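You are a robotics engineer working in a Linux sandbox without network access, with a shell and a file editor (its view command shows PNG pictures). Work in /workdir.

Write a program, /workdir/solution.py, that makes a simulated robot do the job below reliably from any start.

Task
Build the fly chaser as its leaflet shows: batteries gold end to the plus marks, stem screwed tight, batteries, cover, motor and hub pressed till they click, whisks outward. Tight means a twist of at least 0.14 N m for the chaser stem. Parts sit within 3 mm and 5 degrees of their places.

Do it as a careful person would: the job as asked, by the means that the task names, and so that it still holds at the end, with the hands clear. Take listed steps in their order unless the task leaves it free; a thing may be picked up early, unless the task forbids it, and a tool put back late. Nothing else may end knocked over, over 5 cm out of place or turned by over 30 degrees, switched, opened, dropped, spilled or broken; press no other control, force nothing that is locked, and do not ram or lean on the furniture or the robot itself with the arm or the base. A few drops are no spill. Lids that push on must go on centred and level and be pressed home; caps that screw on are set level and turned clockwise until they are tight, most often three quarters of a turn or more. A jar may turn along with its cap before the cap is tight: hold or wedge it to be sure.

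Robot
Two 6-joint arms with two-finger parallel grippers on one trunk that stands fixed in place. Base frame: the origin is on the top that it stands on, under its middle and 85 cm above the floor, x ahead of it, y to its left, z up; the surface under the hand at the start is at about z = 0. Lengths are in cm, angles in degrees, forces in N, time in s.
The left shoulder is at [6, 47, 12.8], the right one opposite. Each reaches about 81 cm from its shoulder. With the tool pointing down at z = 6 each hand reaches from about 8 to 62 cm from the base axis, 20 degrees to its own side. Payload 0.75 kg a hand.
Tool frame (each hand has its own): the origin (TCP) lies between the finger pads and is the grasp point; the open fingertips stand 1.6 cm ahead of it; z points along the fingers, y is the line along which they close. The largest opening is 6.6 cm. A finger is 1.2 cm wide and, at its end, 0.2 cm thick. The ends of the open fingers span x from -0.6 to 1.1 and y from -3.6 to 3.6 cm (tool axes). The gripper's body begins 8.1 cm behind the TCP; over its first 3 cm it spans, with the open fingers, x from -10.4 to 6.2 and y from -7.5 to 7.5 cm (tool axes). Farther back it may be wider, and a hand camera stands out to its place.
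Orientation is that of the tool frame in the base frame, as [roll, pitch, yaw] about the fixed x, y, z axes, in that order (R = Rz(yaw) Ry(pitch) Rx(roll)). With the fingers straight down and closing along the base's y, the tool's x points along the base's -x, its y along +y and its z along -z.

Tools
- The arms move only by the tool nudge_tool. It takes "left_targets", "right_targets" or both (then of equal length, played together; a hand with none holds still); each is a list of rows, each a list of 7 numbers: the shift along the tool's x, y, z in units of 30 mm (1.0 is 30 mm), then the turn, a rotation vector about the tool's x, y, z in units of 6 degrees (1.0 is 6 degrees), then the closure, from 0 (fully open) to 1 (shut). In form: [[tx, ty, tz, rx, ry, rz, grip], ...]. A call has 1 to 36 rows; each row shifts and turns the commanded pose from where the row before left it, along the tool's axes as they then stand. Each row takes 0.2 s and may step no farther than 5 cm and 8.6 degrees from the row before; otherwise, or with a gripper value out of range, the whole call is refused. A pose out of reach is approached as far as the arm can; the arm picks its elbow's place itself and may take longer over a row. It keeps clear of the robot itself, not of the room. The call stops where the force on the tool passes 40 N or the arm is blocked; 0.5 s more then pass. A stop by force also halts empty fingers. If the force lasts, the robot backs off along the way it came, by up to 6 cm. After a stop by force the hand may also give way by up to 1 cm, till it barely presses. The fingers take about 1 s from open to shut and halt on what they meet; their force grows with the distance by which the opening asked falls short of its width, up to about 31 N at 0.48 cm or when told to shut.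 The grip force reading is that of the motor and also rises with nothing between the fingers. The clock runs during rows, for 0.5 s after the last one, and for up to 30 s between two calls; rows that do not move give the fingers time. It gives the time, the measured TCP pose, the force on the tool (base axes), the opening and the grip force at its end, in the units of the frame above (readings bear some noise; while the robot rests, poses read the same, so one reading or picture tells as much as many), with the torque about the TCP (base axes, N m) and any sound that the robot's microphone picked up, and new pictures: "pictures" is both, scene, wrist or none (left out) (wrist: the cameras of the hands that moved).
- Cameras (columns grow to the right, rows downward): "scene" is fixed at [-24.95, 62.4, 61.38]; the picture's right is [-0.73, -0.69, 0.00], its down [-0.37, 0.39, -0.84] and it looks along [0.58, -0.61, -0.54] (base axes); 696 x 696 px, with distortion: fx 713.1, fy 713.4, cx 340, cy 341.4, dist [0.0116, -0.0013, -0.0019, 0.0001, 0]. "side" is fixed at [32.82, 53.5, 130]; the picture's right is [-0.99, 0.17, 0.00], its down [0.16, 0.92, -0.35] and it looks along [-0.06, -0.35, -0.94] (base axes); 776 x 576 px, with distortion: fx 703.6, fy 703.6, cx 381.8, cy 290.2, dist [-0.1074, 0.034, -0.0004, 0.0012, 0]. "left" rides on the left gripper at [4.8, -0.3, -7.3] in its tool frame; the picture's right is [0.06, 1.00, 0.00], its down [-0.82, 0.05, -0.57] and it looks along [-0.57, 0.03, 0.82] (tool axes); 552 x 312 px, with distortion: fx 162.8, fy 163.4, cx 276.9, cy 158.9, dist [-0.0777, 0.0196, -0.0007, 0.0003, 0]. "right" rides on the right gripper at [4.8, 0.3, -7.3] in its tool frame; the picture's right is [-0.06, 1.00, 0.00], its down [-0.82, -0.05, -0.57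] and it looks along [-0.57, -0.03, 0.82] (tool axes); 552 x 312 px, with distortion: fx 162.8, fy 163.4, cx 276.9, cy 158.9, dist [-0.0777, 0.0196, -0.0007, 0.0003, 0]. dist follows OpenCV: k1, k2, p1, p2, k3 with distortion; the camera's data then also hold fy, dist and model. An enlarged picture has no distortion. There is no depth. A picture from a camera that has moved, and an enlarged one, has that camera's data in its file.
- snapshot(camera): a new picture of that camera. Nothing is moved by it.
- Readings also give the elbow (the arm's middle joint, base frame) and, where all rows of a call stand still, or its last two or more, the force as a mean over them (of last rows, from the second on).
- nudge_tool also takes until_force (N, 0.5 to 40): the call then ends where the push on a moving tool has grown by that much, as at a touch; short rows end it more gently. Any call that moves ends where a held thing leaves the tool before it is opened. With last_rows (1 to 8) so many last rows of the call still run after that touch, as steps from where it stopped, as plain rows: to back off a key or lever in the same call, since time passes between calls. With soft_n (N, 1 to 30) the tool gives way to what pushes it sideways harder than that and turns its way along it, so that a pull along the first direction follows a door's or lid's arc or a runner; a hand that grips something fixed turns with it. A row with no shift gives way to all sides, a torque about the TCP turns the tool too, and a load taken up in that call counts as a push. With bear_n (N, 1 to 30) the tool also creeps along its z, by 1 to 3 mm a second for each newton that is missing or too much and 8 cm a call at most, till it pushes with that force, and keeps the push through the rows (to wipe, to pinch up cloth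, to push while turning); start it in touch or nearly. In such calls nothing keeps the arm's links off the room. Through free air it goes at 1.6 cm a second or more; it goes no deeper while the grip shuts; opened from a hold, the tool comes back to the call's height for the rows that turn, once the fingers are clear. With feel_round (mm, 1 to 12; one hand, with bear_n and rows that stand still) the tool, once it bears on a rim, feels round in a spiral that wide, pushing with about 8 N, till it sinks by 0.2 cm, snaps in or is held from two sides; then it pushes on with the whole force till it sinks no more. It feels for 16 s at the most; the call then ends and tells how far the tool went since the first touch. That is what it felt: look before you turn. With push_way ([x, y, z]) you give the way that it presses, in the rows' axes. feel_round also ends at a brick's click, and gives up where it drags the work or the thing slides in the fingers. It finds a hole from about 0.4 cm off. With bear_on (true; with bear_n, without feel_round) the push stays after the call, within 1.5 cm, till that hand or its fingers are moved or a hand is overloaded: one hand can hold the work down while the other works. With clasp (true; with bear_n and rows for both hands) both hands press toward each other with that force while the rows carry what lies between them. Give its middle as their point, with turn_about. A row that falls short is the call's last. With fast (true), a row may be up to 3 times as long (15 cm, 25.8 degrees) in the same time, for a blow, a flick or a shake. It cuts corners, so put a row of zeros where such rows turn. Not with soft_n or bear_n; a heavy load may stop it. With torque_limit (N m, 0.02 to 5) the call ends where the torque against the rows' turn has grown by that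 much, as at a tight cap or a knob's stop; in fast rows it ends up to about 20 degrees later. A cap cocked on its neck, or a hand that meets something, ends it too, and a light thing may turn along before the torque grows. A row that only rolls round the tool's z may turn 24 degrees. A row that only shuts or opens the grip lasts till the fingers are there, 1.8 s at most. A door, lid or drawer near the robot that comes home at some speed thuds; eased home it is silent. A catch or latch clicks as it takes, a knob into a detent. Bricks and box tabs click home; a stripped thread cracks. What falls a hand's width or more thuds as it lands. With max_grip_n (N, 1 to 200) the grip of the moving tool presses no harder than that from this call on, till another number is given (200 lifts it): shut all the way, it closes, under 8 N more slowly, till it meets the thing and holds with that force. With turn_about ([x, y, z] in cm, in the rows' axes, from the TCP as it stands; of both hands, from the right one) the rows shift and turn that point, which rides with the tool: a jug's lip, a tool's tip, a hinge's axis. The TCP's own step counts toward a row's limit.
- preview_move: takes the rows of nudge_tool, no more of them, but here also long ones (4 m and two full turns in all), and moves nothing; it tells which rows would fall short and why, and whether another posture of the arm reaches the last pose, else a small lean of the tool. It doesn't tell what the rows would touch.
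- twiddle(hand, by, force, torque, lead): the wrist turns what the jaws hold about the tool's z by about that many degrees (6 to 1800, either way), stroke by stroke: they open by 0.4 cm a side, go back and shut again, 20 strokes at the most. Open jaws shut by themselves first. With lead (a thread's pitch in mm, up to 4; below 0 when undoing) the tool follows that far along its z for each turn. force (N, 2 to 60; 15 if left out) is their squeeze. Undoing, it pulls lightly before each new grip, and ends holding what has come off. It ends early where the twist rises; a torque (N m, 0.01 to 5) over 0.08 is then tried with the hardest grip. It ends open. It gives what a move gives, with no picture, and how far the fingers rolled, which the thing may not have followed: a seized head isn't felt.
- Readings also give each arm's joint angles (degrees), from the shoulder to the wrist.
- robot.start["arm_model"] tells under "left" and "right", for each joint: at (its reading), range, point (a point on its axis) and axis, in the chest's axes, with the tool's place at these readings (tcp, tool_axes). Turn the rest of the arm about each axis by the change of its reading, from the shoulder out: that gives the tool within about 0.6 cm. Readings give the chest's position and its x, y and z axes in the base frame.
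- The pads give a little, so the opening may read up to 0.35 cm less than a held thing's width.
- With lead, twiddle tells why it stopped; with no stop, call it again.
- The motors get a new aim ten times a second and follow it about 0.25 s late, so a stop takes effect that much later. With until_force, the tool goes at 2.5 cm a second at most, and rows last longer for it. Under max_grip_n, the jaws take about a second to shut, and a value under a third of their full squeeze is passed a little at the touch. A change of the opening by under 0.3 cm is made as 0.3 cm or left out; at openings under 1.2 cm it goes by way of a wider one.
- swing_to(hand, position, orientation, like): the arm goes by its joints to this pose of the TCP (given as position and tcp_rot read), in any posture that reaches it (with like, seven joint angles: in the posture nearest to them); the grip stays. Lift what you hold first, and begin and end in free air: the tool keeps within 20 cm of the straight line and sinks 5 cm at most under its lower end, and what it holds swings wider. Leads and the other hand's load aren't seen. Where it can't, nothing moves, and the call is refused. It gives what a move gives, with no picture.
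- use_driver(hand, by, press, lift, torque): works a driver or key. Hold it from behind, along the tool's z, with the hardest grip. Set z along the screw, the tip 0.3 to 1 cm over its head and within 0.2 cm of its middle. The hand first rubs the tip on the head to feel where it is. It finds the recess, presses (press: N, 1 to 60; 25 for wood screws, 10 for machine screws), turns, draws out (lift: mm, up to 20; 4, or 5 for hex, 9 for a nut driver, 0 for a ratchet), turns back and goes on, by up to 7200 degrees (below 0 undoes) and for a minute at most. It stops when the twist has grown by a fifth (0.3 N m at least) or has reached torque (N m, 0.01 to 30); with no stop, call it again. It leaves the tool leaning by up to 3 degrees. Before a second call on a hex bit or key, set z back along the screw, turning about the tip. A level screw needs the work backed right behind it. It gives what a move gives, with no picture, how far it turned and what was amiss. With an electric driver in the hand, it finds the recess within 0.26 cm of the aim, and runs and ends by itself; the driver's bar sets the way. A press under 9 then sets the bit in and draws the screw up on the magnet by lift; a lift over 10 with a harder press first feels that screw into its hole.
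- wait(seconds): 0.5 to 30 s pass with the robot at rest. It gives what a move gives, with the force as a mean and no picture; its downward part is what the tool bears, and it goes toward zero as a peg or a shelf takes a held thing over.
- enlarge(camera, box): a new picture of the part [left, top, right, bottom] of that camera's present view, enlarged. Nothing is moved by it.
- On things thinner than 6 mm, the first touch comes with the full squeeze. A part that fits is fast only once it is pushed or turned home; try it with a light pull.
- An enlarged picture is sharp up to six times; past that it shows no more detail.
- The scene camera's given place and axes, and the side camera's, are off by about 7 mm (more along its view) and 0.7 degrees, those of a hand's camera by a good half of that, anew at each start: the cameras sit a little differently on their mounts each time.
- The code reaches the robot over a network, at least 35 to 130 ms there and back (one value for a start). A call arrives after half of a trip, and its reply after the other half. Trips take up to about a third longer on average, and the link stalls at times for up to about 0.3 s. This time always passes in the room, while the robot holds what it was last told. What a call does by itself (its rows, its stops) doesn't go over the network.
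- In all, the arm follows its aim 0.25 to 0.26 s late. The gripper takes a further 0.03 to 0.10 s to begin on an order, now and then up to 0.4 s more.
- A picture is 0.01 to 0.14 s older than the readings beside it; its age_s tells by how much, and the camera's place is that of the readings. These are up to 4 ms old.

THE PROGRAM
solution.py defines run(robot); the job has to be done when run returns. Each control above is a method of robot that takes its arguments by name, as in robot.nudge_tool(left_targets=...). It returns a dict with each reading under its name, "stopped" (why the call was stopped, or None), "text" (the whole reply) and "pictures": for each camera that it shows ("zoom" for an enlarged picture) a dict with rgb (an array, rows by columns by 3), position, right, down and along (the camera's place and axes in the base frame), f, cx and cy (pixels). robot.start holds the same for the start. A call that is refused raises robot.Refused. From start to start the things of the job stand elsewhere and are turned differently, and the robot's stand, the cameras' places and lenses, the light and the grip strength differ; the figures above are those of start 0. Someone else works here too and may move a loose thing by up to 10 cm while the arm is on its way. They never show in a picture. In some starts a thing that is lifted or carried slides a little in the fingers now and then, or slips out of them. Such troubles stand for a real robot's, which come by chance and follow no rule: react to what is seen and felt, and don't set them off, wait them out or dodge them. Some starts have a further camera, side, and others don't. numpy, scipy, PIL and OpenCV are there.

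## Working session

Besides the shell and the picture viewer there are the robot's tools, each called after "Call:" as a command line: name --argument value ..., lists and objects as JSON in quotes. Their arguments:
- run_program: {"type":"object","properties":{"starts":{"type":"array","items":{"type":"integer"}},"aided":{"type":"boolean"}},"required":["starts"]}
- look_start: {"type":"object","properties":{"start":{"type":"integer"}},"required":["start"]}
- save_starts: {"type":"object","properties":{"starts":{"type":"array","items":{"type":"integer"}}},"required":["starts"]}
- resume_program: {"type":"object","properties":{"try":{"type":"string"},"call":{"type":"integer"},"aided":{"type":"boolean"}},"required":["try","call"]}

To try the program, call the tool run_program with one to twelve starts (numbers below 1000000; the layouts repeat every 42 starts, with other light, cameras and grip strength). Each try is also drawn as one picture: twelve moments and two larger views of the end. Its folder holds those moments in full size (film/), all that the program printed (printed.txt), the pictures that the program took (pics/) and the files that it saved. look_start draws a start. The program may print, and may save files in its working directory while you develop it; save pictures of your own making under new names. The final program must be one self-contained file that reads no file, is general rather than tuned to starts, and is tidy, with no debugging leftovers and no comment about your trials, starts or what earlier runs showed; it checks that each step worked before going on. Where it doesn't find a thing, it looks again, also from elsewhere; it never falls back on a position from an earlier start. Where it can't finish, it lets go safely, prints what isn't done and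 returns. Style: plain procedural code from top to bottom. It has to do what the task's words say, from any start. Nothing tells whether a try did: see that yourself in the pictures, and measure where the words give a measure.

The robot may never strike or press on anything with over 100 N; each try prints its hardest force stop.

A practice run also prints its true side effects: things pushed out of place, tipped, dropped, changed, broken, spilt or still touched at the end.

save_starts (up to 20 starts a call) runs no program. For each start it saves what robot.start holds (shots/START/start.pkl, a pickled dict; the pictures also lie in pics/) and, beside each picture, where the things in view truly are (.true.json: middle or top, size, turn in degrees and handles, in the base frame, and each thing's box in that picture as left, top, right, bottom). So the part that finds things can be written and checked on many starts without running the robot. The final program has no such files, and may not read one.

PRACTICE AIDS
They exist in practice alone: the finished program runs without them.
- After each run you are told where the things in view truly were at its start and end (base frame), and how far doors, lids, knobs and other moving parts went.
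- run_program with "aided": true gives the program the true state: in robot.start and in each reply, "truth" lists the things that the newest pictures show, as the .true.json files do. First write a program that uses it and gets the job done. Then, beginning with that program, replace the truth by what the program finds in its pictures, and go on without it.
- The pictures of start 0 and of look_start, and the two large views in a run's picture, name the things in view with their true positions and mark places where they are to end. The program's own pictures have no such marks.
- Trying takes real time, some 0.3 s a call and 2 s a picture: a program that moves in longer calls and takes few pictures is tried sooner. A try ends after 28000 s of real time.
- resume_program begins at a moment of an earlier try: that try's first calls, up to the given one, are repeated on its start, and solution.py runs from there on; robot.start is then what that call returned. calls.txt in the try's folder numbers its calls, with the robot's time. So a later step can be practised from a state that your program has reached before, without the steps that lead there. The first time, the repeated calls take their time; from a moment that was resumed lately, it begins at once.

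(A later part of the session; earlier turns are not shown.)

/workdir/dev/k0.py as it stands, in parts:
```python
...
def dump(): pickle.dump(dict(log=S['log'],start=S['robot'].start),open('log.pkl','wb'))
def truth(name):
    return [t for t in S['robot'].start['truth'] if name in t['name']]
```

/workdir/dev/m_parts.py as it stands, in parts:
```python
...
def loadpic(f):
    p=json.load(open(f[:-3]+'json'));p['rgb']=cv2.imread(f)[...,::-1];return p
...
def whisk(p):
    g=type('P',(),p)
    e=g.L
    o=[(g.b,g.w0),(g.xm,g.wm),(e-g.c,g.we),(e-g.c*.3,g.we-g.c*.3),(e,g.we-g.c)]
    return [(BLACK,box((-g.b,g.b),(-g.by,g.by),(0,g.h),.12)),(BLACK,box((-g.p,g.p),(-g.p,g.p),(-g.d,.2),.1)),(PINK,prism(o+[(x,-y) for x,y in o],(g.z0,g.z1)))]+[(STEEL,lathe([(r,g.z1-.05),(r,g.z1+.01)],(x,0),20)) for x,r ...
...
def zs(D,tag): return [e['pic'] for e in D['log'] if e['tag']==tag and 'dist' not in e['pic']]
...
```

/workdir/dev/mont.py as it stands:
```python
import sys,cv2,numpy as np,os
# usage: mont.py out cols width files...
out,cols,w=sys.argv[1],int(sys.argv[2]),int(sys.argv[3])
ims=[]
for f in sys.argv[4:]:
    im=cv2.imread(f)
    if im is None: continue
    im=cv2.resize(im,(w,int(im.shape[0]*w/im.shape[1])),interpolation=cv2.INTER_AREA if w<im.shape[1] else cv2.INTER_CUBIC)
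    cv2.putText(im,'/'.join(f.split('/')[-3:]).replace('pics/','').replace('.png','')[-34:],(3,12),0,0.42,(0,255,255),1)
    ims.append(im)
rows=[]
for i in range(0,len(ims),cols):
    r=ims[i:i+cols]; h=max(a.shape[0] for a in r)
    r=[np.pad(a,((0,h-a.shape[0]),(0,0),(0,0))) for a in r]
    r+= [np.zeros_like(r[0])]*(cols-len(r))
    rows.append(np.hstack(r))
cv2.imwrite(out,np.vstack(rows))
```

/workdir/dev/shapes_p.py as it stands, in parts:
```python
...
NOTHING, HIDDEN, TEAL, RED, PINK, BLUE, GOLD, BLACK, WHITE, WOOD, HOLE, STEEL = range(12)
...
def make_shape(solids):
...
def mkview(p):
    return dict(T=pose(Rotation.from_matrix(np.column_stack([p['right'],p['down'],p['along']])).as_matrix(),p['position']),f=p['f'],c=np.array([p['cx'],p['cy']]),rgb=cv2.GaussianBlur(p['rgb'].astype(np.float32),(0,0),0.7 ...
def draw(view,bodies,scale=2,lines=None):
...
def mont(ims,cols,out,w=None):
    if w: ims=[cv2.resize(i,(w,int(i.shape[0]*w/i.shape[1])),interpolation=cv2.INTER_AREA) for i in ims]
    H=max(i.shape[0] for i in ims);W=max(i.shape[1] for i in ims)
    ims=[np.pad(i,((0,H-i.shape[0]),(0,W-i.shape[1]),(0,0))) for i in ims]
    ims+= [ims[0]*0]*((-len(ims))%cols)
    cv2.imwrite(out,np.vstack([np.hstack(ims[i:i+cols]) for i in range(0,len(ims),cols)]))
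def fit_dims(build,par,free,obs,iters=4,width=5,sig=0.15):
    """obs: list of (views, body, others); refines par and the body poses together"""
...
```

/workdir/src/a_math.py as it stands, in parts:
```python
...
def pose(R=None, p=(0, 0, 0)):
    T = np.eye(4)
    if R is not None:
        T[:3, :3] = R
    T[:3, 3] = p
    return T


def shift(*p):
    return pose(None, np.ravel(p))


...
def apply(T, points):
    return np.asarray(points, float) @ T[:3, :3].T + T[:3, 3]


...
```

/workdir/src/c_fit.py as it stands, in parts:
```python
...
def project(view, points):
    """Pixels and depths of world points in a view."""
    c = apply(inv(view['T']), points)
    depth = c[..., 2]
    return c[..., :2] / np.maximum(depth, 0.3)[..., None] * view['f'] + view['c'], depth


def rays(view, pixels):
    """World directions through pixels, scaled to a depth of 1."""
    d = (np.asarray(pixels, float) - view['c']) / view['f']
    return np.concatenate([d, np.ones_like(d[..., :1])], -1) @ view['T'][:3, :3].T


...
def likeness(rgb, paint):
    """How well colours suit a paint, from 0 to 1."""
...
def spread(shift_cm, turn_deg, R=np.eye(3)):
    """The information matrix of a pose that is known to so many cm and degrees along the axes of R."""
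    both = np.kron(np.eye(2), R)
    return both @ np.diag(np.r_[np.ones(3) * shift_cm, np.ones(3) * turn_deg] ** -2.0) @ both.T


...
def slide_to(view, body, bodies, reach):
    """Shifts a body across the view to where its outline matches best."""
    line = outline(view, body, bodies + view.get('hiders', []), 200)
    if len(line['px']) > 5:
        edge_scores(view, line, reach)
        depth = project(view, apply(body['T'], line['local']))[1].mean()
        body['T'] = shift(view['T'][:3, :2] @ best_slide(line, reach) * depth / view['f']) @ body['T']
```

View /tmp/m.png

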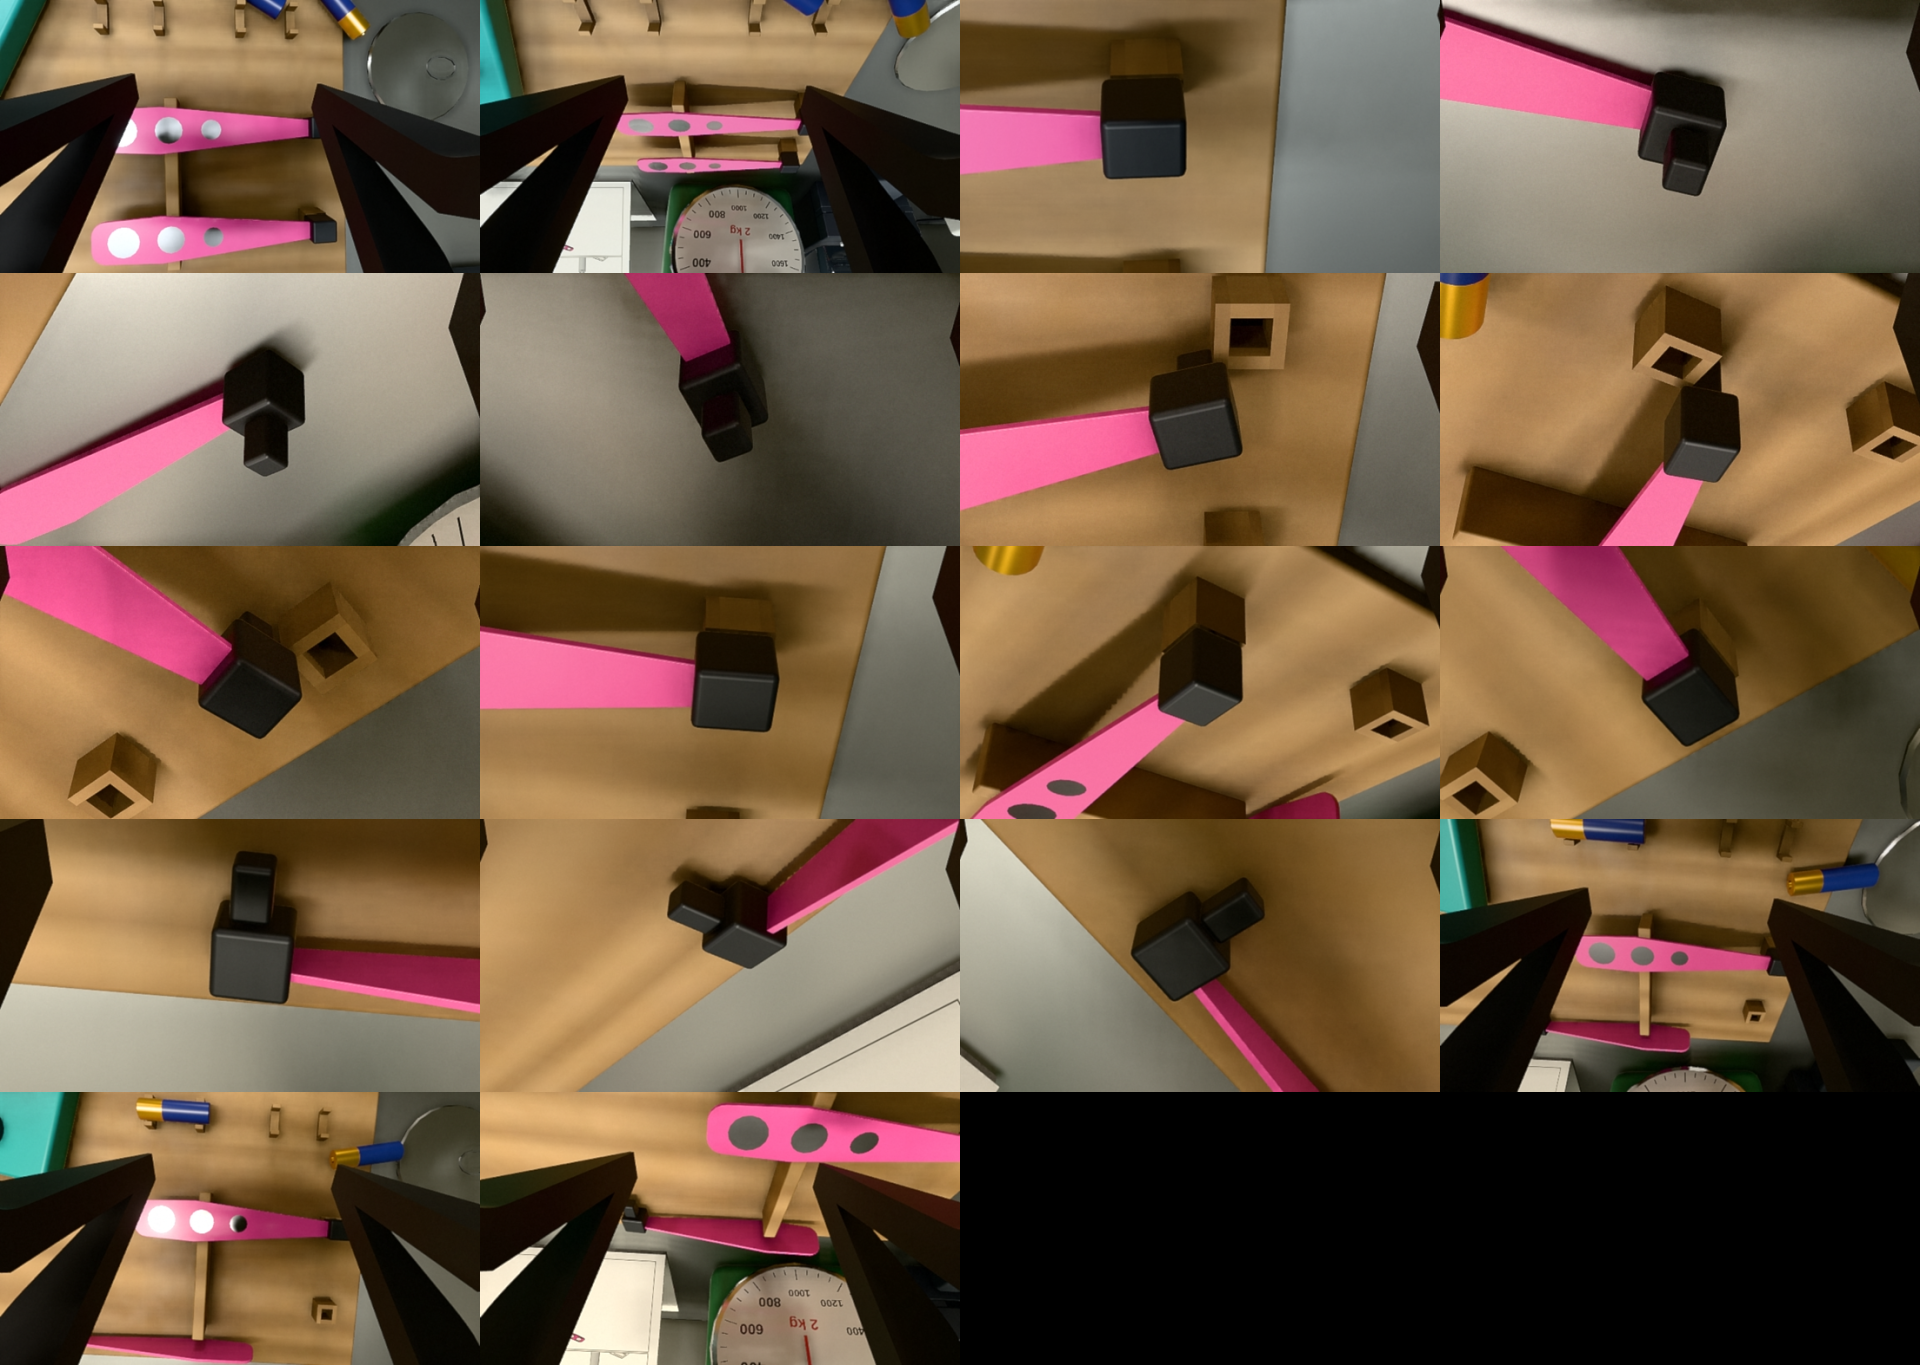

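```bash
cd /workdir && cat > dev/m_whisk.py <<'EOF'
import sys
sys.argv=sys.argv[:1]
src=open('/workdir/dev/m_parts.py').read().split("ims=[]")[0]
exec(src)
par=dict(b=.75,by=.75,h=1.5,p=.35,d=1.25,L=13.95,w0=.48,xm=9.7,wm=1.37,we=1.2,c=.66,z0=.7,z1=.9,d1=6.88,r1=.58,d2=9.38,r2=.78,d3=12.08,r3=.88)
def f(c,y,t,dz=0): return [pose(rot(y*Z)@rot(k*t*X),c)@shift(-6.6,0,-.15) for k in((1,-1) if 20<t<160 else(1,))]
def anchored(p,Ts):
    # move each hypothesis so that the block lies on the ray to the dark blob next to the pink
    v=mkview(p);pink=(likeness(v['rgb'],PINK)>.5).astype(np.uint8);dark=(v['rgb'].max(2)<75).astype(np.uint8)
    dark=cv2.morphologyEx(dark,cv2.MORPH_OPEN,np.ones((9,9)))
    near=cv2.dilate(pink,np.ones((25,25)))*dark
    ys,xs=np.nonzero(near);c=np.array([np.median(xs),np.median(ys)])
    out=[]
    for T in Ts:
        a=apply(T,[.6,0,.75]);d=project(v,a)[1]
        out.append(shift(v['T'][:3,3]+rays(v,c)*d-a)@T)
    return p,out
items=[(p,f((31.5,37.4,2.4),-89,0)) for p in zs(C,'whisk')]+[(loadpic(f'/workdir/runs/004_start2/pics/0{i}_zoom.png'),f((31.5,37.4,2.4),-89,0)) for i in('02','11')]
items+=[anchored(p,f((42.4,23.7,1.2),-105,178)) for p in zs(A,'plug')[:4]]+[anchored(p,f((41.1,21.3,2),91,90)) for p in zs(B,'plug')[-6:]]+[anchored(p,f((32,27,2.4),-90,0)) for p in zs(B,'plug')[:4]+zs(C,'plug')]+[anchored(p,f((30,26,2.4),-76,0)) for p in zs(A,'plug')[6:]]
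sh=make_shape(whisk(par));obs=[]
for p,Ts in items:
    v=mkview(p);best=None
    for T in Ts:
      for r in(130,40):
        b=dict(shape=sh,T=T.copy(),info=spread(1.5,4))
        slide_to(v,b,[b],r);fit([v],[b],30);fit([v],[b],12)
        if best is None or b['match']>best['match']:best=b
    obs.append(([v],best,[]))
print(np.round([o[1]['match'] for o in obs],2))
for k in range(3):
    par=fit_dims(whisk,par,[k for k in par if k not in('L',)],[o for o in obs if o[1]['match']>.25],8,4)
    for o in obs: fit(o[0],[o[1]],16)
print(np.round([o[1]['match'] for o in obs],2))
ims=[draw(o[0][0],[o[1]]) for o in obs][::2]
mont([i if i.shape[0]<700 else i[i.shape[0]//2-315:i.shape[0]//2+315,i.shape[1]//2-552:i.shape[1]//2+552] for i in ims],3,'/tmp/m.png',600)
EOF
python3 dev/m_whisk.py
```

```text
[0.67 0.73 0.61 0.76 0.9  0.69 0.67 0.69 0.69 0.72 0.81 0.69 0.66 0.67 0.7  0.79 0.74 0.22 0.78 0.71 0.68 0.78 0.71 0.69 0.7  0.77 0.85]
b=0.787(0.005), by=0.694(0.004), h=1.592(0.011), p=0.392(0.003), d=1.208(0.010), w0=0.504(0.003), xm=9.783(0.060), wm=1.383(0.007), we=1.224(0.011), c=0.674(0.034), z0=0.912(0.007), z1=1.094(0.008), d1=6.908(0.015), r1=0.585(0.008), d2=9.412(0.014), r2=0.786(0.007), d3=12.123(0.014), r3=0.886(0.007)
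b=0.798(0.005), by=0.695(0.004), h=1.599(0.011), p=0.398(0.003), d=1.223(0.010), w0=0.510(0.003), xm=9.795(0.061), wm=1.389(0.007), we=1.228(0.011), c=0.676(0.034), z0=0.910(0.007), z1=1.093(0.008), d1=6.900(0.015), r1=0.588(0.008), d2=9.408(0.014), r2=0.788(0.007), d3=12.119(0.014), r3=0.889(0.007)
b=0.799(0.005), by=0.695(0.004), h=1.600(0.011), p=0.398(0.003), d=1.223(0.010), w0=0.510(0.003), xm=9.797(0.061), wm=1.390(0.007), we=1.229(0.011), c=0.677(0.034), z0=0.910(0.007), z1=1.093(0.008), d1=6.901(0.015), r1=0.588(0.008), d2=9.409(0.014), r2=0.789(0.007), d3=12.120(0.014), r3=0.890(0.007)
[0.68 0.73 0.62 0.79 0.91 0.74 0.75 0.79 0.8  0.84 0.89 0.84 0.82 0.85 0.66 0.86 0.85 0.24 0.85 0.84 0.82 0.9  0.86 0.81 0.71 0.85 0.96]
```

View /tmp/m.png

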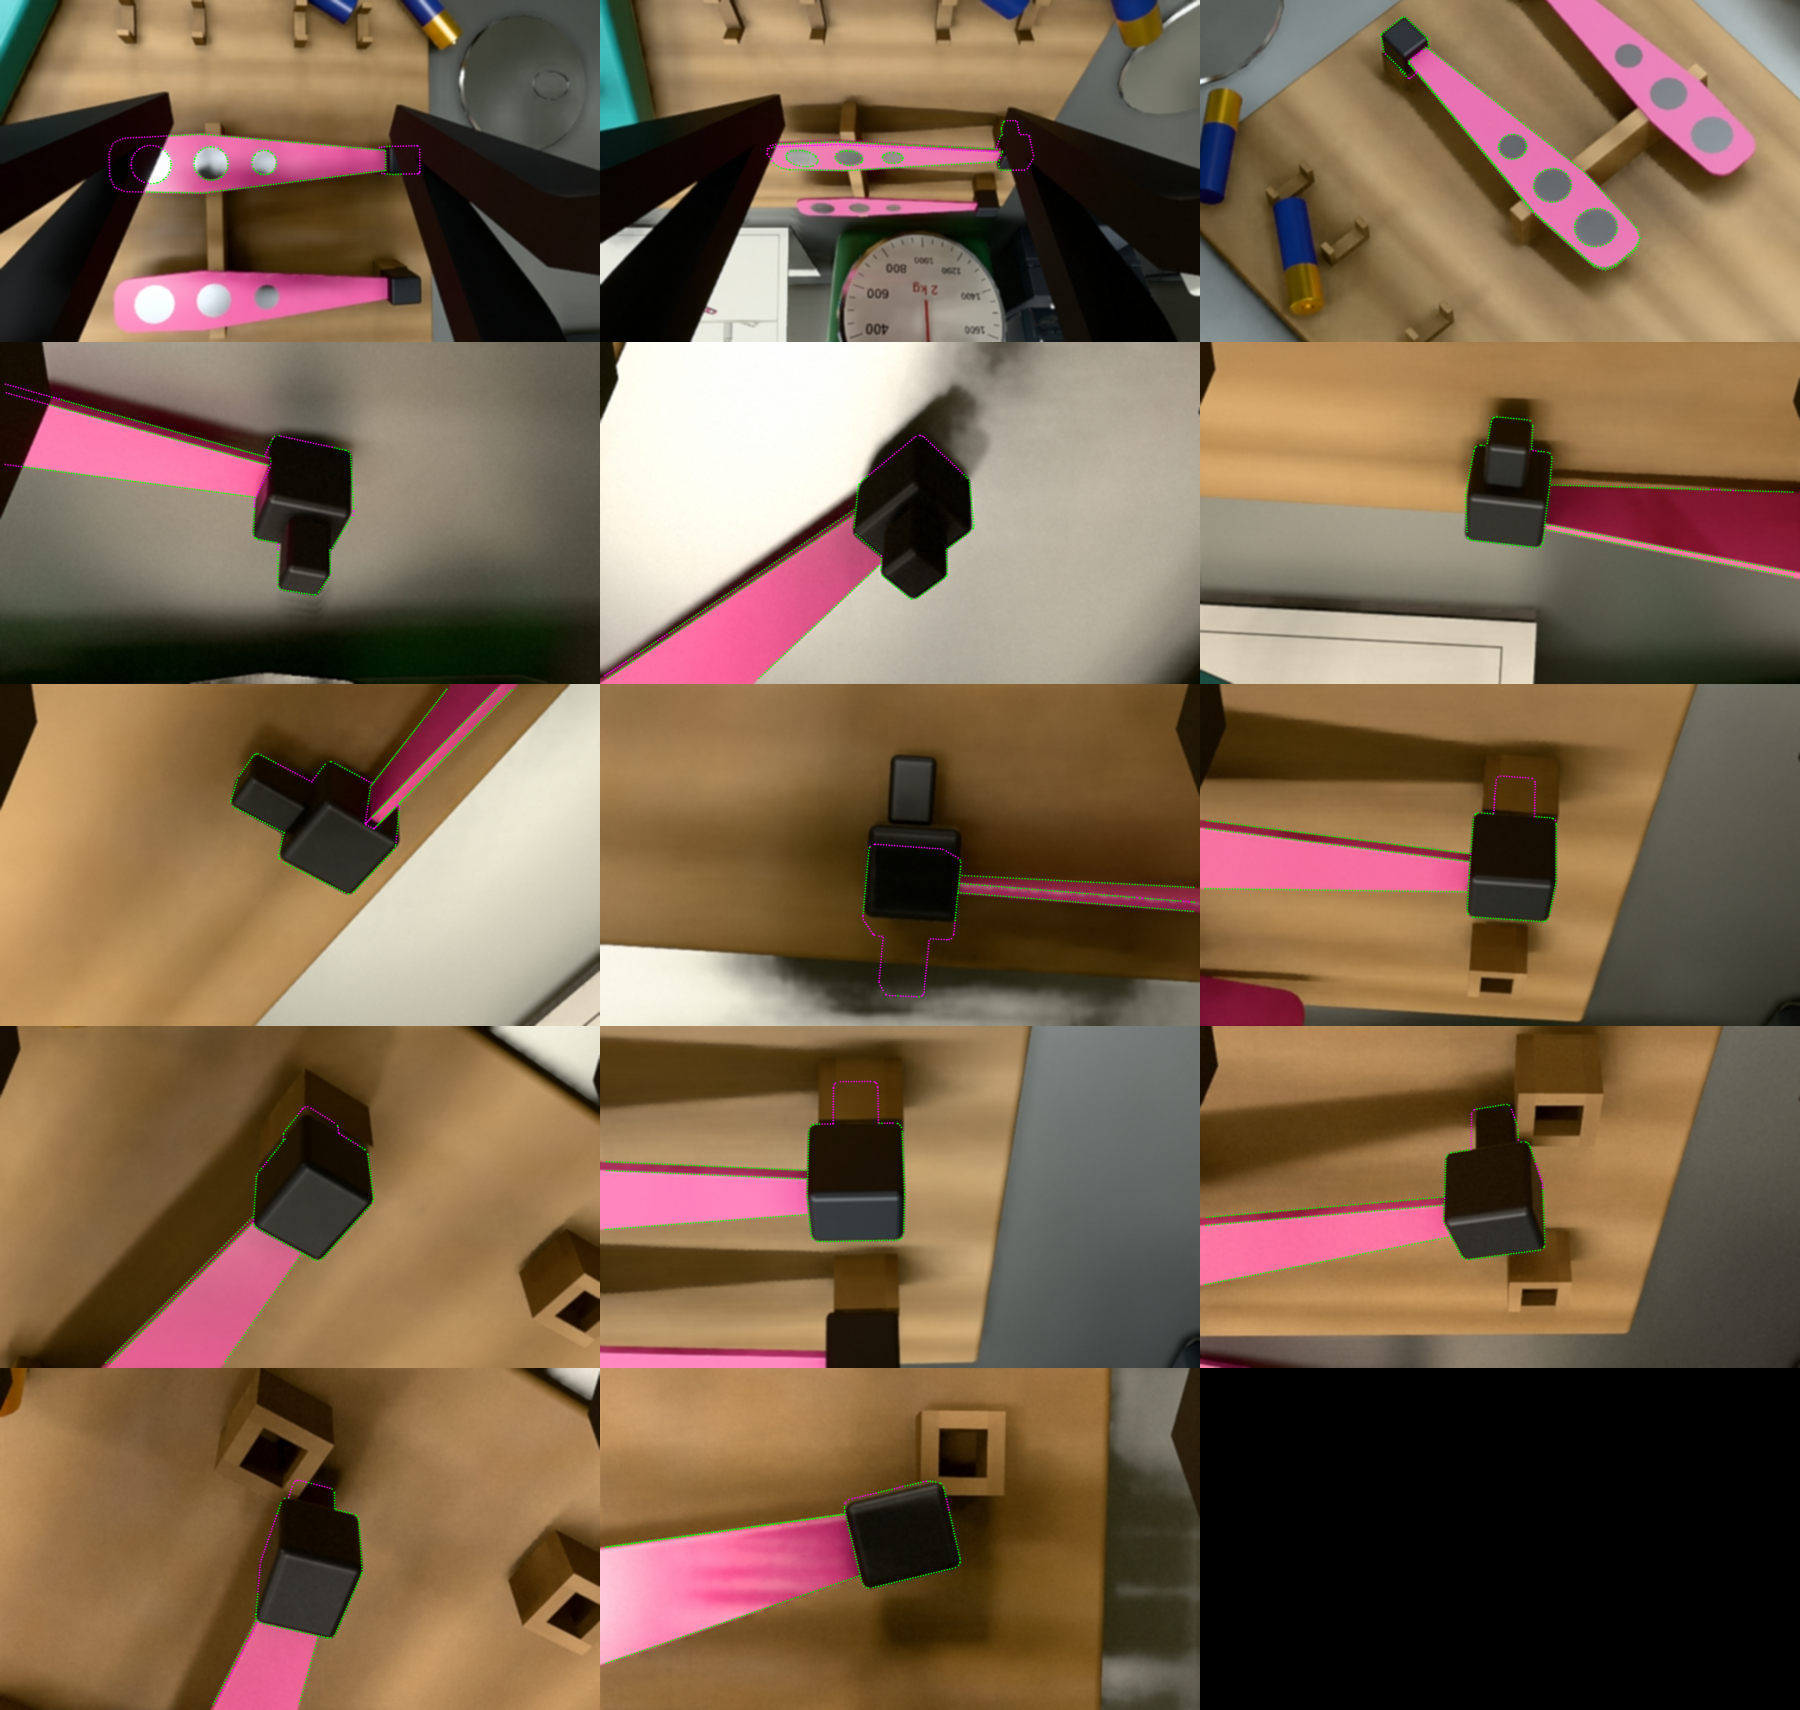

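```bash
cd /workdir && cat > dev/tab2.py <<'EOF'
import json,glob,pickle,collections,numpy as np
np.set_printoptions(precision=1,suppress=True,linewidth=200)
rows=collections.defaultdict(list)
ALL={}
for s in range(42):
    th={}
    for f in glob.glob(f'shots/{s}/pics/*.true.json'):
        for t in json.load(open(f))['things']: th[(t['name'],tuple(t['centre']))]=t
    ALL[s]=list(th.values())
    stem=[t for t in th.values() if t['name']=='chaser stem'][0]['centre']
    b=[t for t in th.values() if 'board' in t['name']]
    bc=np.array(b[0]['centre'][:2]) if b else np.array(stem[:2])+[-5.5,15]
    for t in th.values():
        if any(w in t['name'] for w in('chaser b','stem','fly whisk','battery cover','motor head','hub')): continue
        rows[t['name']].append((s,np.array(t['centre']),bc,t.get('yaw'),t.get('size')))
pickle.dump(ALL,open('dev/truth.pkl','wb'))
for n,r in rows.items():
    print('##',n,len(r),r[0][4])
    if any(w in n for w in('leaflet','scale','board','lid','button','sealer')) and n!='market dial scale':
        print('   ','; '.join(f"{s}:{c[0]:.0f},{c[1]-b[1]:.0f}{'' if y is None else '@%d'%y}|{b[0]:.0f},{b[1]:.0f}" for s,c,b,y,_ in r))
    else:
        a=np.array([[c[0],c[1],c[1]-b[1],c[2],y or 0] for s,c,b,y,_ in r]);print('   ',a.min(0),a.max(0))
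EOF
python3 dev/tab2.py
```

```text
## market dial scale pan 39 None
    0:58,22|32,1; 1:57,21|27,11; 2:57,23|32,16; 3:57,23|32,6; 4:61,21|32,6; 5:59,21|32,16; 6:60,22|32,6; 7:59,22|32,-4; 8:51,23|27,6; 9:57,21|33,6; 10:58,24|27,6; 11:60,22|32,6; 12:62,22|32,-4; 13:61,22|32,6; 14:57,24|32,6; 16:58,24|32,1; 17:57,23|32,11; 18:63,23|32,1; 19:64,22|32,11; 20:58,23|31,6; 21:55,24|32,16; 23:62,22|32,6; 24:55,23|32,6; 25:58,22|32,6; 26:58,23|32,6; 27:59,24|32,1; 28:60,23|32,6; 29:55,23|32,6; 30:64,21|32,6; 31:58,24|32,6; 32:63,23|32,-4; 33:60,24|33,6; 34:51,22|27,6; 35:57,22|32,6; 36:61,22|32,6; 38:61,24|32,1; 39:61,24|32,1; 40:57,24|32,6; 41:57,23|32,6
## small parts board 36 [62.0, 23.0, 3.1]
    0:32,0@-90|32,1; 3:32,0@-90|32,6; 4:32,0@-90|32,6; 6:32,0@-89|32,6; 7:32,0@-90|32,-4; 8:27,0@-90|27,6; 9:33,0@-90|33,6; 10:27,0@-90|27,6; 11:32,0@-90|32,6; 12:32,0@-90|32,-4; 13:32,0@-90|32,6; 14:32,0@-90|32,6; 16:32,0@-90|32,1; 17:32,0@-90|32,11; 18:32,0@-90|32,1; 19:32,0@-90|32,11; 20:31,0@-92|31,6; 23:32,0@-90|32,6; 24:32,0@-90|32,6; 25:32,0@-90|32,6; 26:32,0@-89|32,6; 27:32,0@-90|32,1; 28:32,0@-90|32,6; 29:32,0@-90|32,6; 30:32,0@-90|32,6; 31:32,0@-90|32,6; 32:32,0@-90|32,-4; 33:33,0@-89|33,6; 34:27,0@-90|27,6; 35:32,0@-90|32,6; 36:32,0@-89|32,6; 37:32,0@-90|32,16; 38:32,0@-90|32,1; 39:32,0@-90|32,1; 40:32,0@-90|32,6; 41:32,0@-90|32,6
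## fly chaser leaflet 34 [42.0, 19.3, 26.5]
    0:58,-10@-90|32,1; 3:57,-11@-90|32,6; 4:58,-10@-90|32,6; 6:58,-11@-90|32,6; 7:58,-11@-88|32,-4; 8:51,-10@-90|27,6; 9:57,-10@-89|33,6; 10:54,-8@-89|27,6; 11:58,-11@-89|32,6; 12:58,-10@-90|32,-4; 13:58,-10@-90|32,6; 14:59,-11@-89|32,6; 16:58,-8@-87|32,1; 17:58,-10@-90|32,11; 19:56,-10@-90|32,11; 20:58,-11@-89|31,6; 23:56,-10@-88|32,6; 24:58,-10@-90|32,6; 25:58,-10@-90|32,6; 26:58,-10@-85|32,6; 27:59,-9@-87|32,1; 28:58,-10@-90|32,6; 29:59,-11@-90|32,6; 30:58,-10@-90|32,6; 31:58,-10@-91|32,6; 32:56,-11@-87|32,-4; 33:59,-11@-87|33,6; 34:53,-10@-90|27,6; 35:56,-10@-89|32,6; 36:58,-10@-94|32,6; 38:58,-10@-89|32,1; 39:59,-10@-90|32,1; 40:59,-11@-90|32,6; 41:58,-11@-89|32,6
## market dial scale 34 [17.0, 16.7, 17.0]
    [  50.4   17.5   21.2    8.5 -103. ] [ 63.9  33.7  24.2   8.5 -76. ]
## cookie can lid 36 [8.7, 8.7, 0.4]
    0:26,38@90|32,1; 2:26,37@90|32,16; 3:26,38@90|32,6; 4:26,38@90|32,6; 6:26,37@90|32,6; 7:26,38@90|32,-4; 8:22,38@90|27,6; 9:26,38@90|33,6; 10:22,38@90|27,6; 11:26,38@90|32,6; 12:26,38@90|32,-4; 13:27,38@90|32,6; 14:26,38@90|32,6; 15:26,38@90|32,16; 16:26,38@90|32,1; 17:26,38@90|32,11; 18:27,38@93|32,1; 19:26,38@90|32,11; 20:26,37@90|31,6; 22:26,38@90|32,16; 23:26,38@90|32,6; 24:26,38@90|32,6; 25:26,38@90|32,6; 26:26,38@90|32,6; 27:26,38@90|32,1; 28:26,38@90|32,6; 30:26,38@90|32,6; 31:26,38@90|32,6; 32:26,38@90|32,-4; 33:26,37@90|33,6; 35:26,38@90|32,6; 36:26,38@90|32,6; 38:26,38@90|32,1; 39:26,38@90|32,1; 40:26,38@90|32,6; 41:26,38@90|32,6
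## label printer print button 30 None
    0:51,38|32,1; 3:51,38|32,6; 4:51,38|32,6; 5:51,38|32,16; 6:51,38|32,6; 8:46,38|27,6; 9:51,39|33,6; 10:46,38|27,6; 11:51,38|32,6; 12:51,38|32,-4; 13:51,38|32,6; 14:51,38|32,6; 15:51,38|32,16; 16:51,38|32,1; 17:51,38|32,11; 19:51,38|32,11; 20:51,38|31,6; 22:51,38|32,16; 23:51,38|32,6; 24:51,38|32,6; 26:51,39|32,6; 27:51,38|32,1; 30:51,38|32,6; 31:51,38|32,6; 32:51,38|32,-4; 33:51,38|33,6; 34:46,38|27,6; 38:51,38|32,1; 39:51,38|32,1; 40:51,38|32,6
## order card 22 [10.0, 14.0, 0.1]
    [ 23.  -42.  -38.3   0.  -90. ] [ 28.5 -22.  -37.9   0.  -89. ]
## impulse bag sealer press arm 11 None
    1:50,-47|27,11; 2:55,-48|32,16; 5:55,-47|32,16; 7:55,-47|32,-4; 15:55,-47|32,16; 21:55,-47|32,16; 22:55,-47|32,16; 29:55,-47|32,6; 35:55,-47|32,6; 36:55,-47|32,6; 37:55,-47|32,16
## impulse bag sealer film dial 7 None
    1:45,-66|27,11; 2:50,-66|32,16; 5:50,-66|32,16; 15:50,-66|32,16; 21:50,-66|32,16; 22:50,-66|32,16; 37:50,-66|32,16
## impulse bag sealer 7 [34.0, 18.0, 8.5]
    1:45,-51@-90|27,11; 2:50,-51@-90|32,16; 5:50,-51@-90|32,16; 15:50,-51@-90|32,16; 21:50,-51@-90|32,16; 22:50,-51@-90|32,16; 37:50,-51@-90|32,16
## wafer rolls bag 8 None
    [ 26.9 -48.9 -55.1   1.3   0. ] [ 32.  -38.9 -54.9   1.3   0. ]
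## ribbon reel 7 [7.2, 6.8, 2.2]
    [ 42.  -70.  -81.2   1.1  90. ] [ 47.  -65.  -81.    1.1  90. ]
## label printer roll cover 15 None
    [53.3 42.  40.8 10.4  0. ] [58.3 47.  41.1 10.4  0. ]
## empty cookie can 6 [8.0, 8.4, 10.0]
    [27. 44. 48.  5. 90.] [27. 59. 48.  5. 90.]
## label printer 2 [12.0, 21.5, 10.2]
    [ 53.2  42.   41.    5.1 -90. ] [ 53.3  47.   41.    5.1 -90. ]
```

```bash
cd /workdir && python3 dev/mont.py /tmp/m.png 4 480 $(for i in 0 4 7 8 10 13 16 21 27 28 33 34 37 38 39 41; do ls shots/$i/pics/*side.png; done)
```

```text
(no output)
```

View /tmp/m.png

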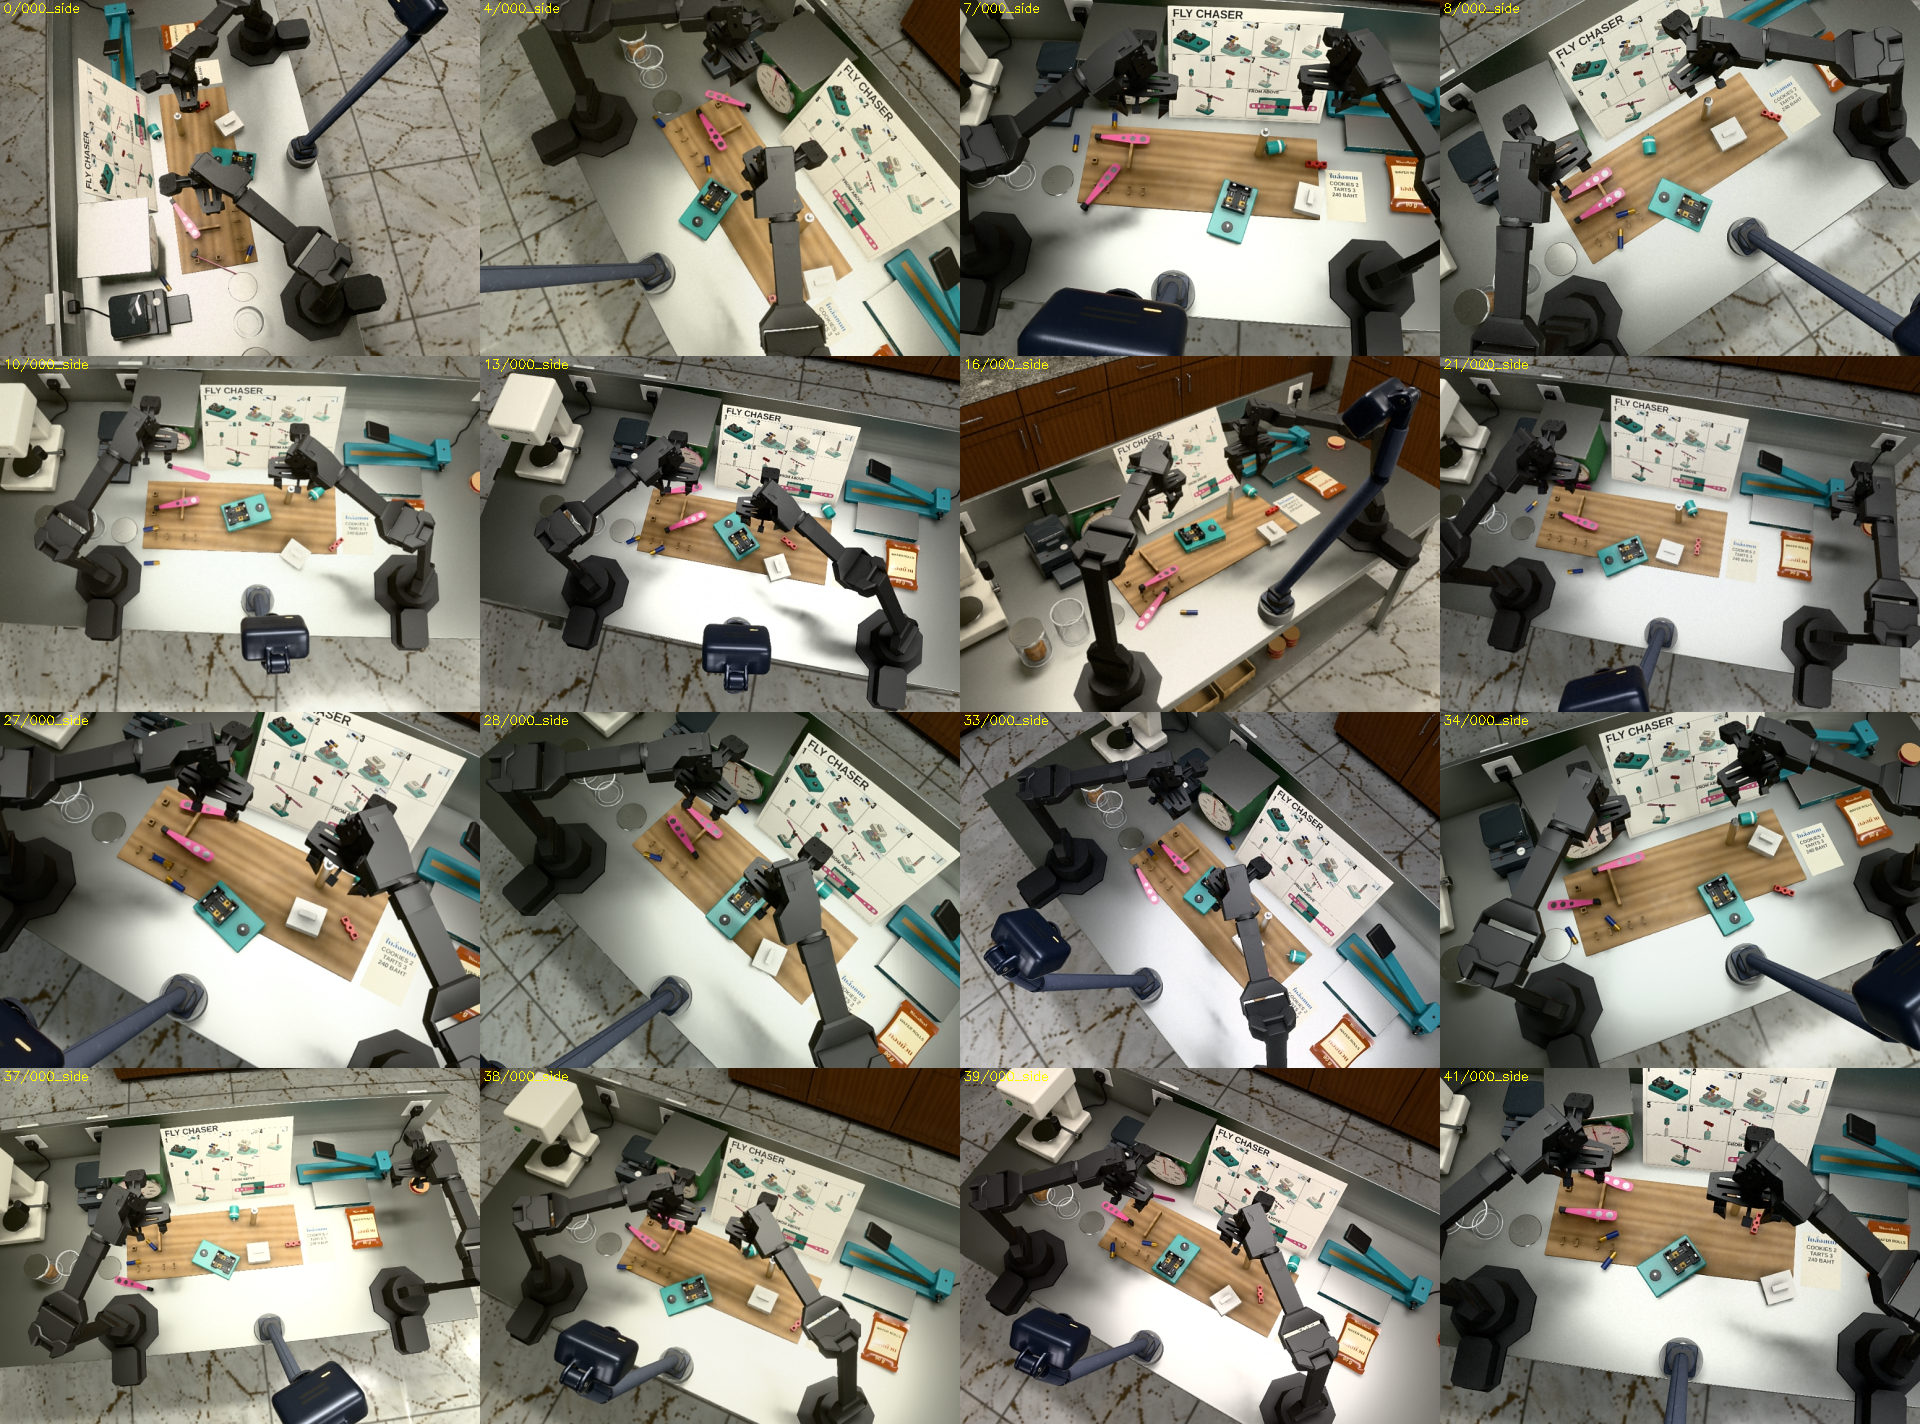

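```bash
cd /workdir && cat > dev/crop.py <<'EOF'
exec(open('/workdir/dev/shapes_p.py').read())
import pickle,sys
ALL=pickle.load(open('/workdir/dev/truth.pkl','rb'))
def undist(p):
    K=np.array([[p['f'],0,p['cx']],[0,p['fy'],p['cy']],[0,0,1]]);K2=K.copy();K2[1,1]=p['f']
    return {**p,'rgb':cv2.undistort(p['rgb'],K,np.array(p['dist']),None,K2)}
def start(s): return pickle.load(open(f'/workdir/shots/{s}/start.pkl','rb'))
def crop(v,P,r,n=480):
    px,d=project(v,P);k=n/2/(r*v['f']/d)
    M=np.array([[k,0,n/2-k*px[0]],[0,k,n/2-k*px[1]]])
    return dict(v,rgb=cv2.warpAffine(v['rgb'],M,(n,n),flags=cv2.INTER_CUBIC),f=v['f']*k,c=v['c']*k+M[:,2])
if __name__=='__main__':
    ims=[]
    for s,c in[(1,'scene'),(6,'scene'),(8,'scene'),(2,'scene'),(3,'scene'),(0,'side'),(4,'side'),(13,'scene'),(24,'scene'),(35,'scene'),(26,'scene'),(30,'scene')]:
        t=[t for t in ALL[s] if t['name']=='market dial scale pan'][0]
        v=mkview(undist(start(s)['pictures'][c]));ims.append(crop(v,np.array(t['centre'])-[4,-4,10],28)['rgb'][...,::-1].clip(0,255).astype(np.uint8))
    mont(ims,4,'/tmp/m.png')
EOF
python3 dev/crop.py
```

```text
(no output)
```

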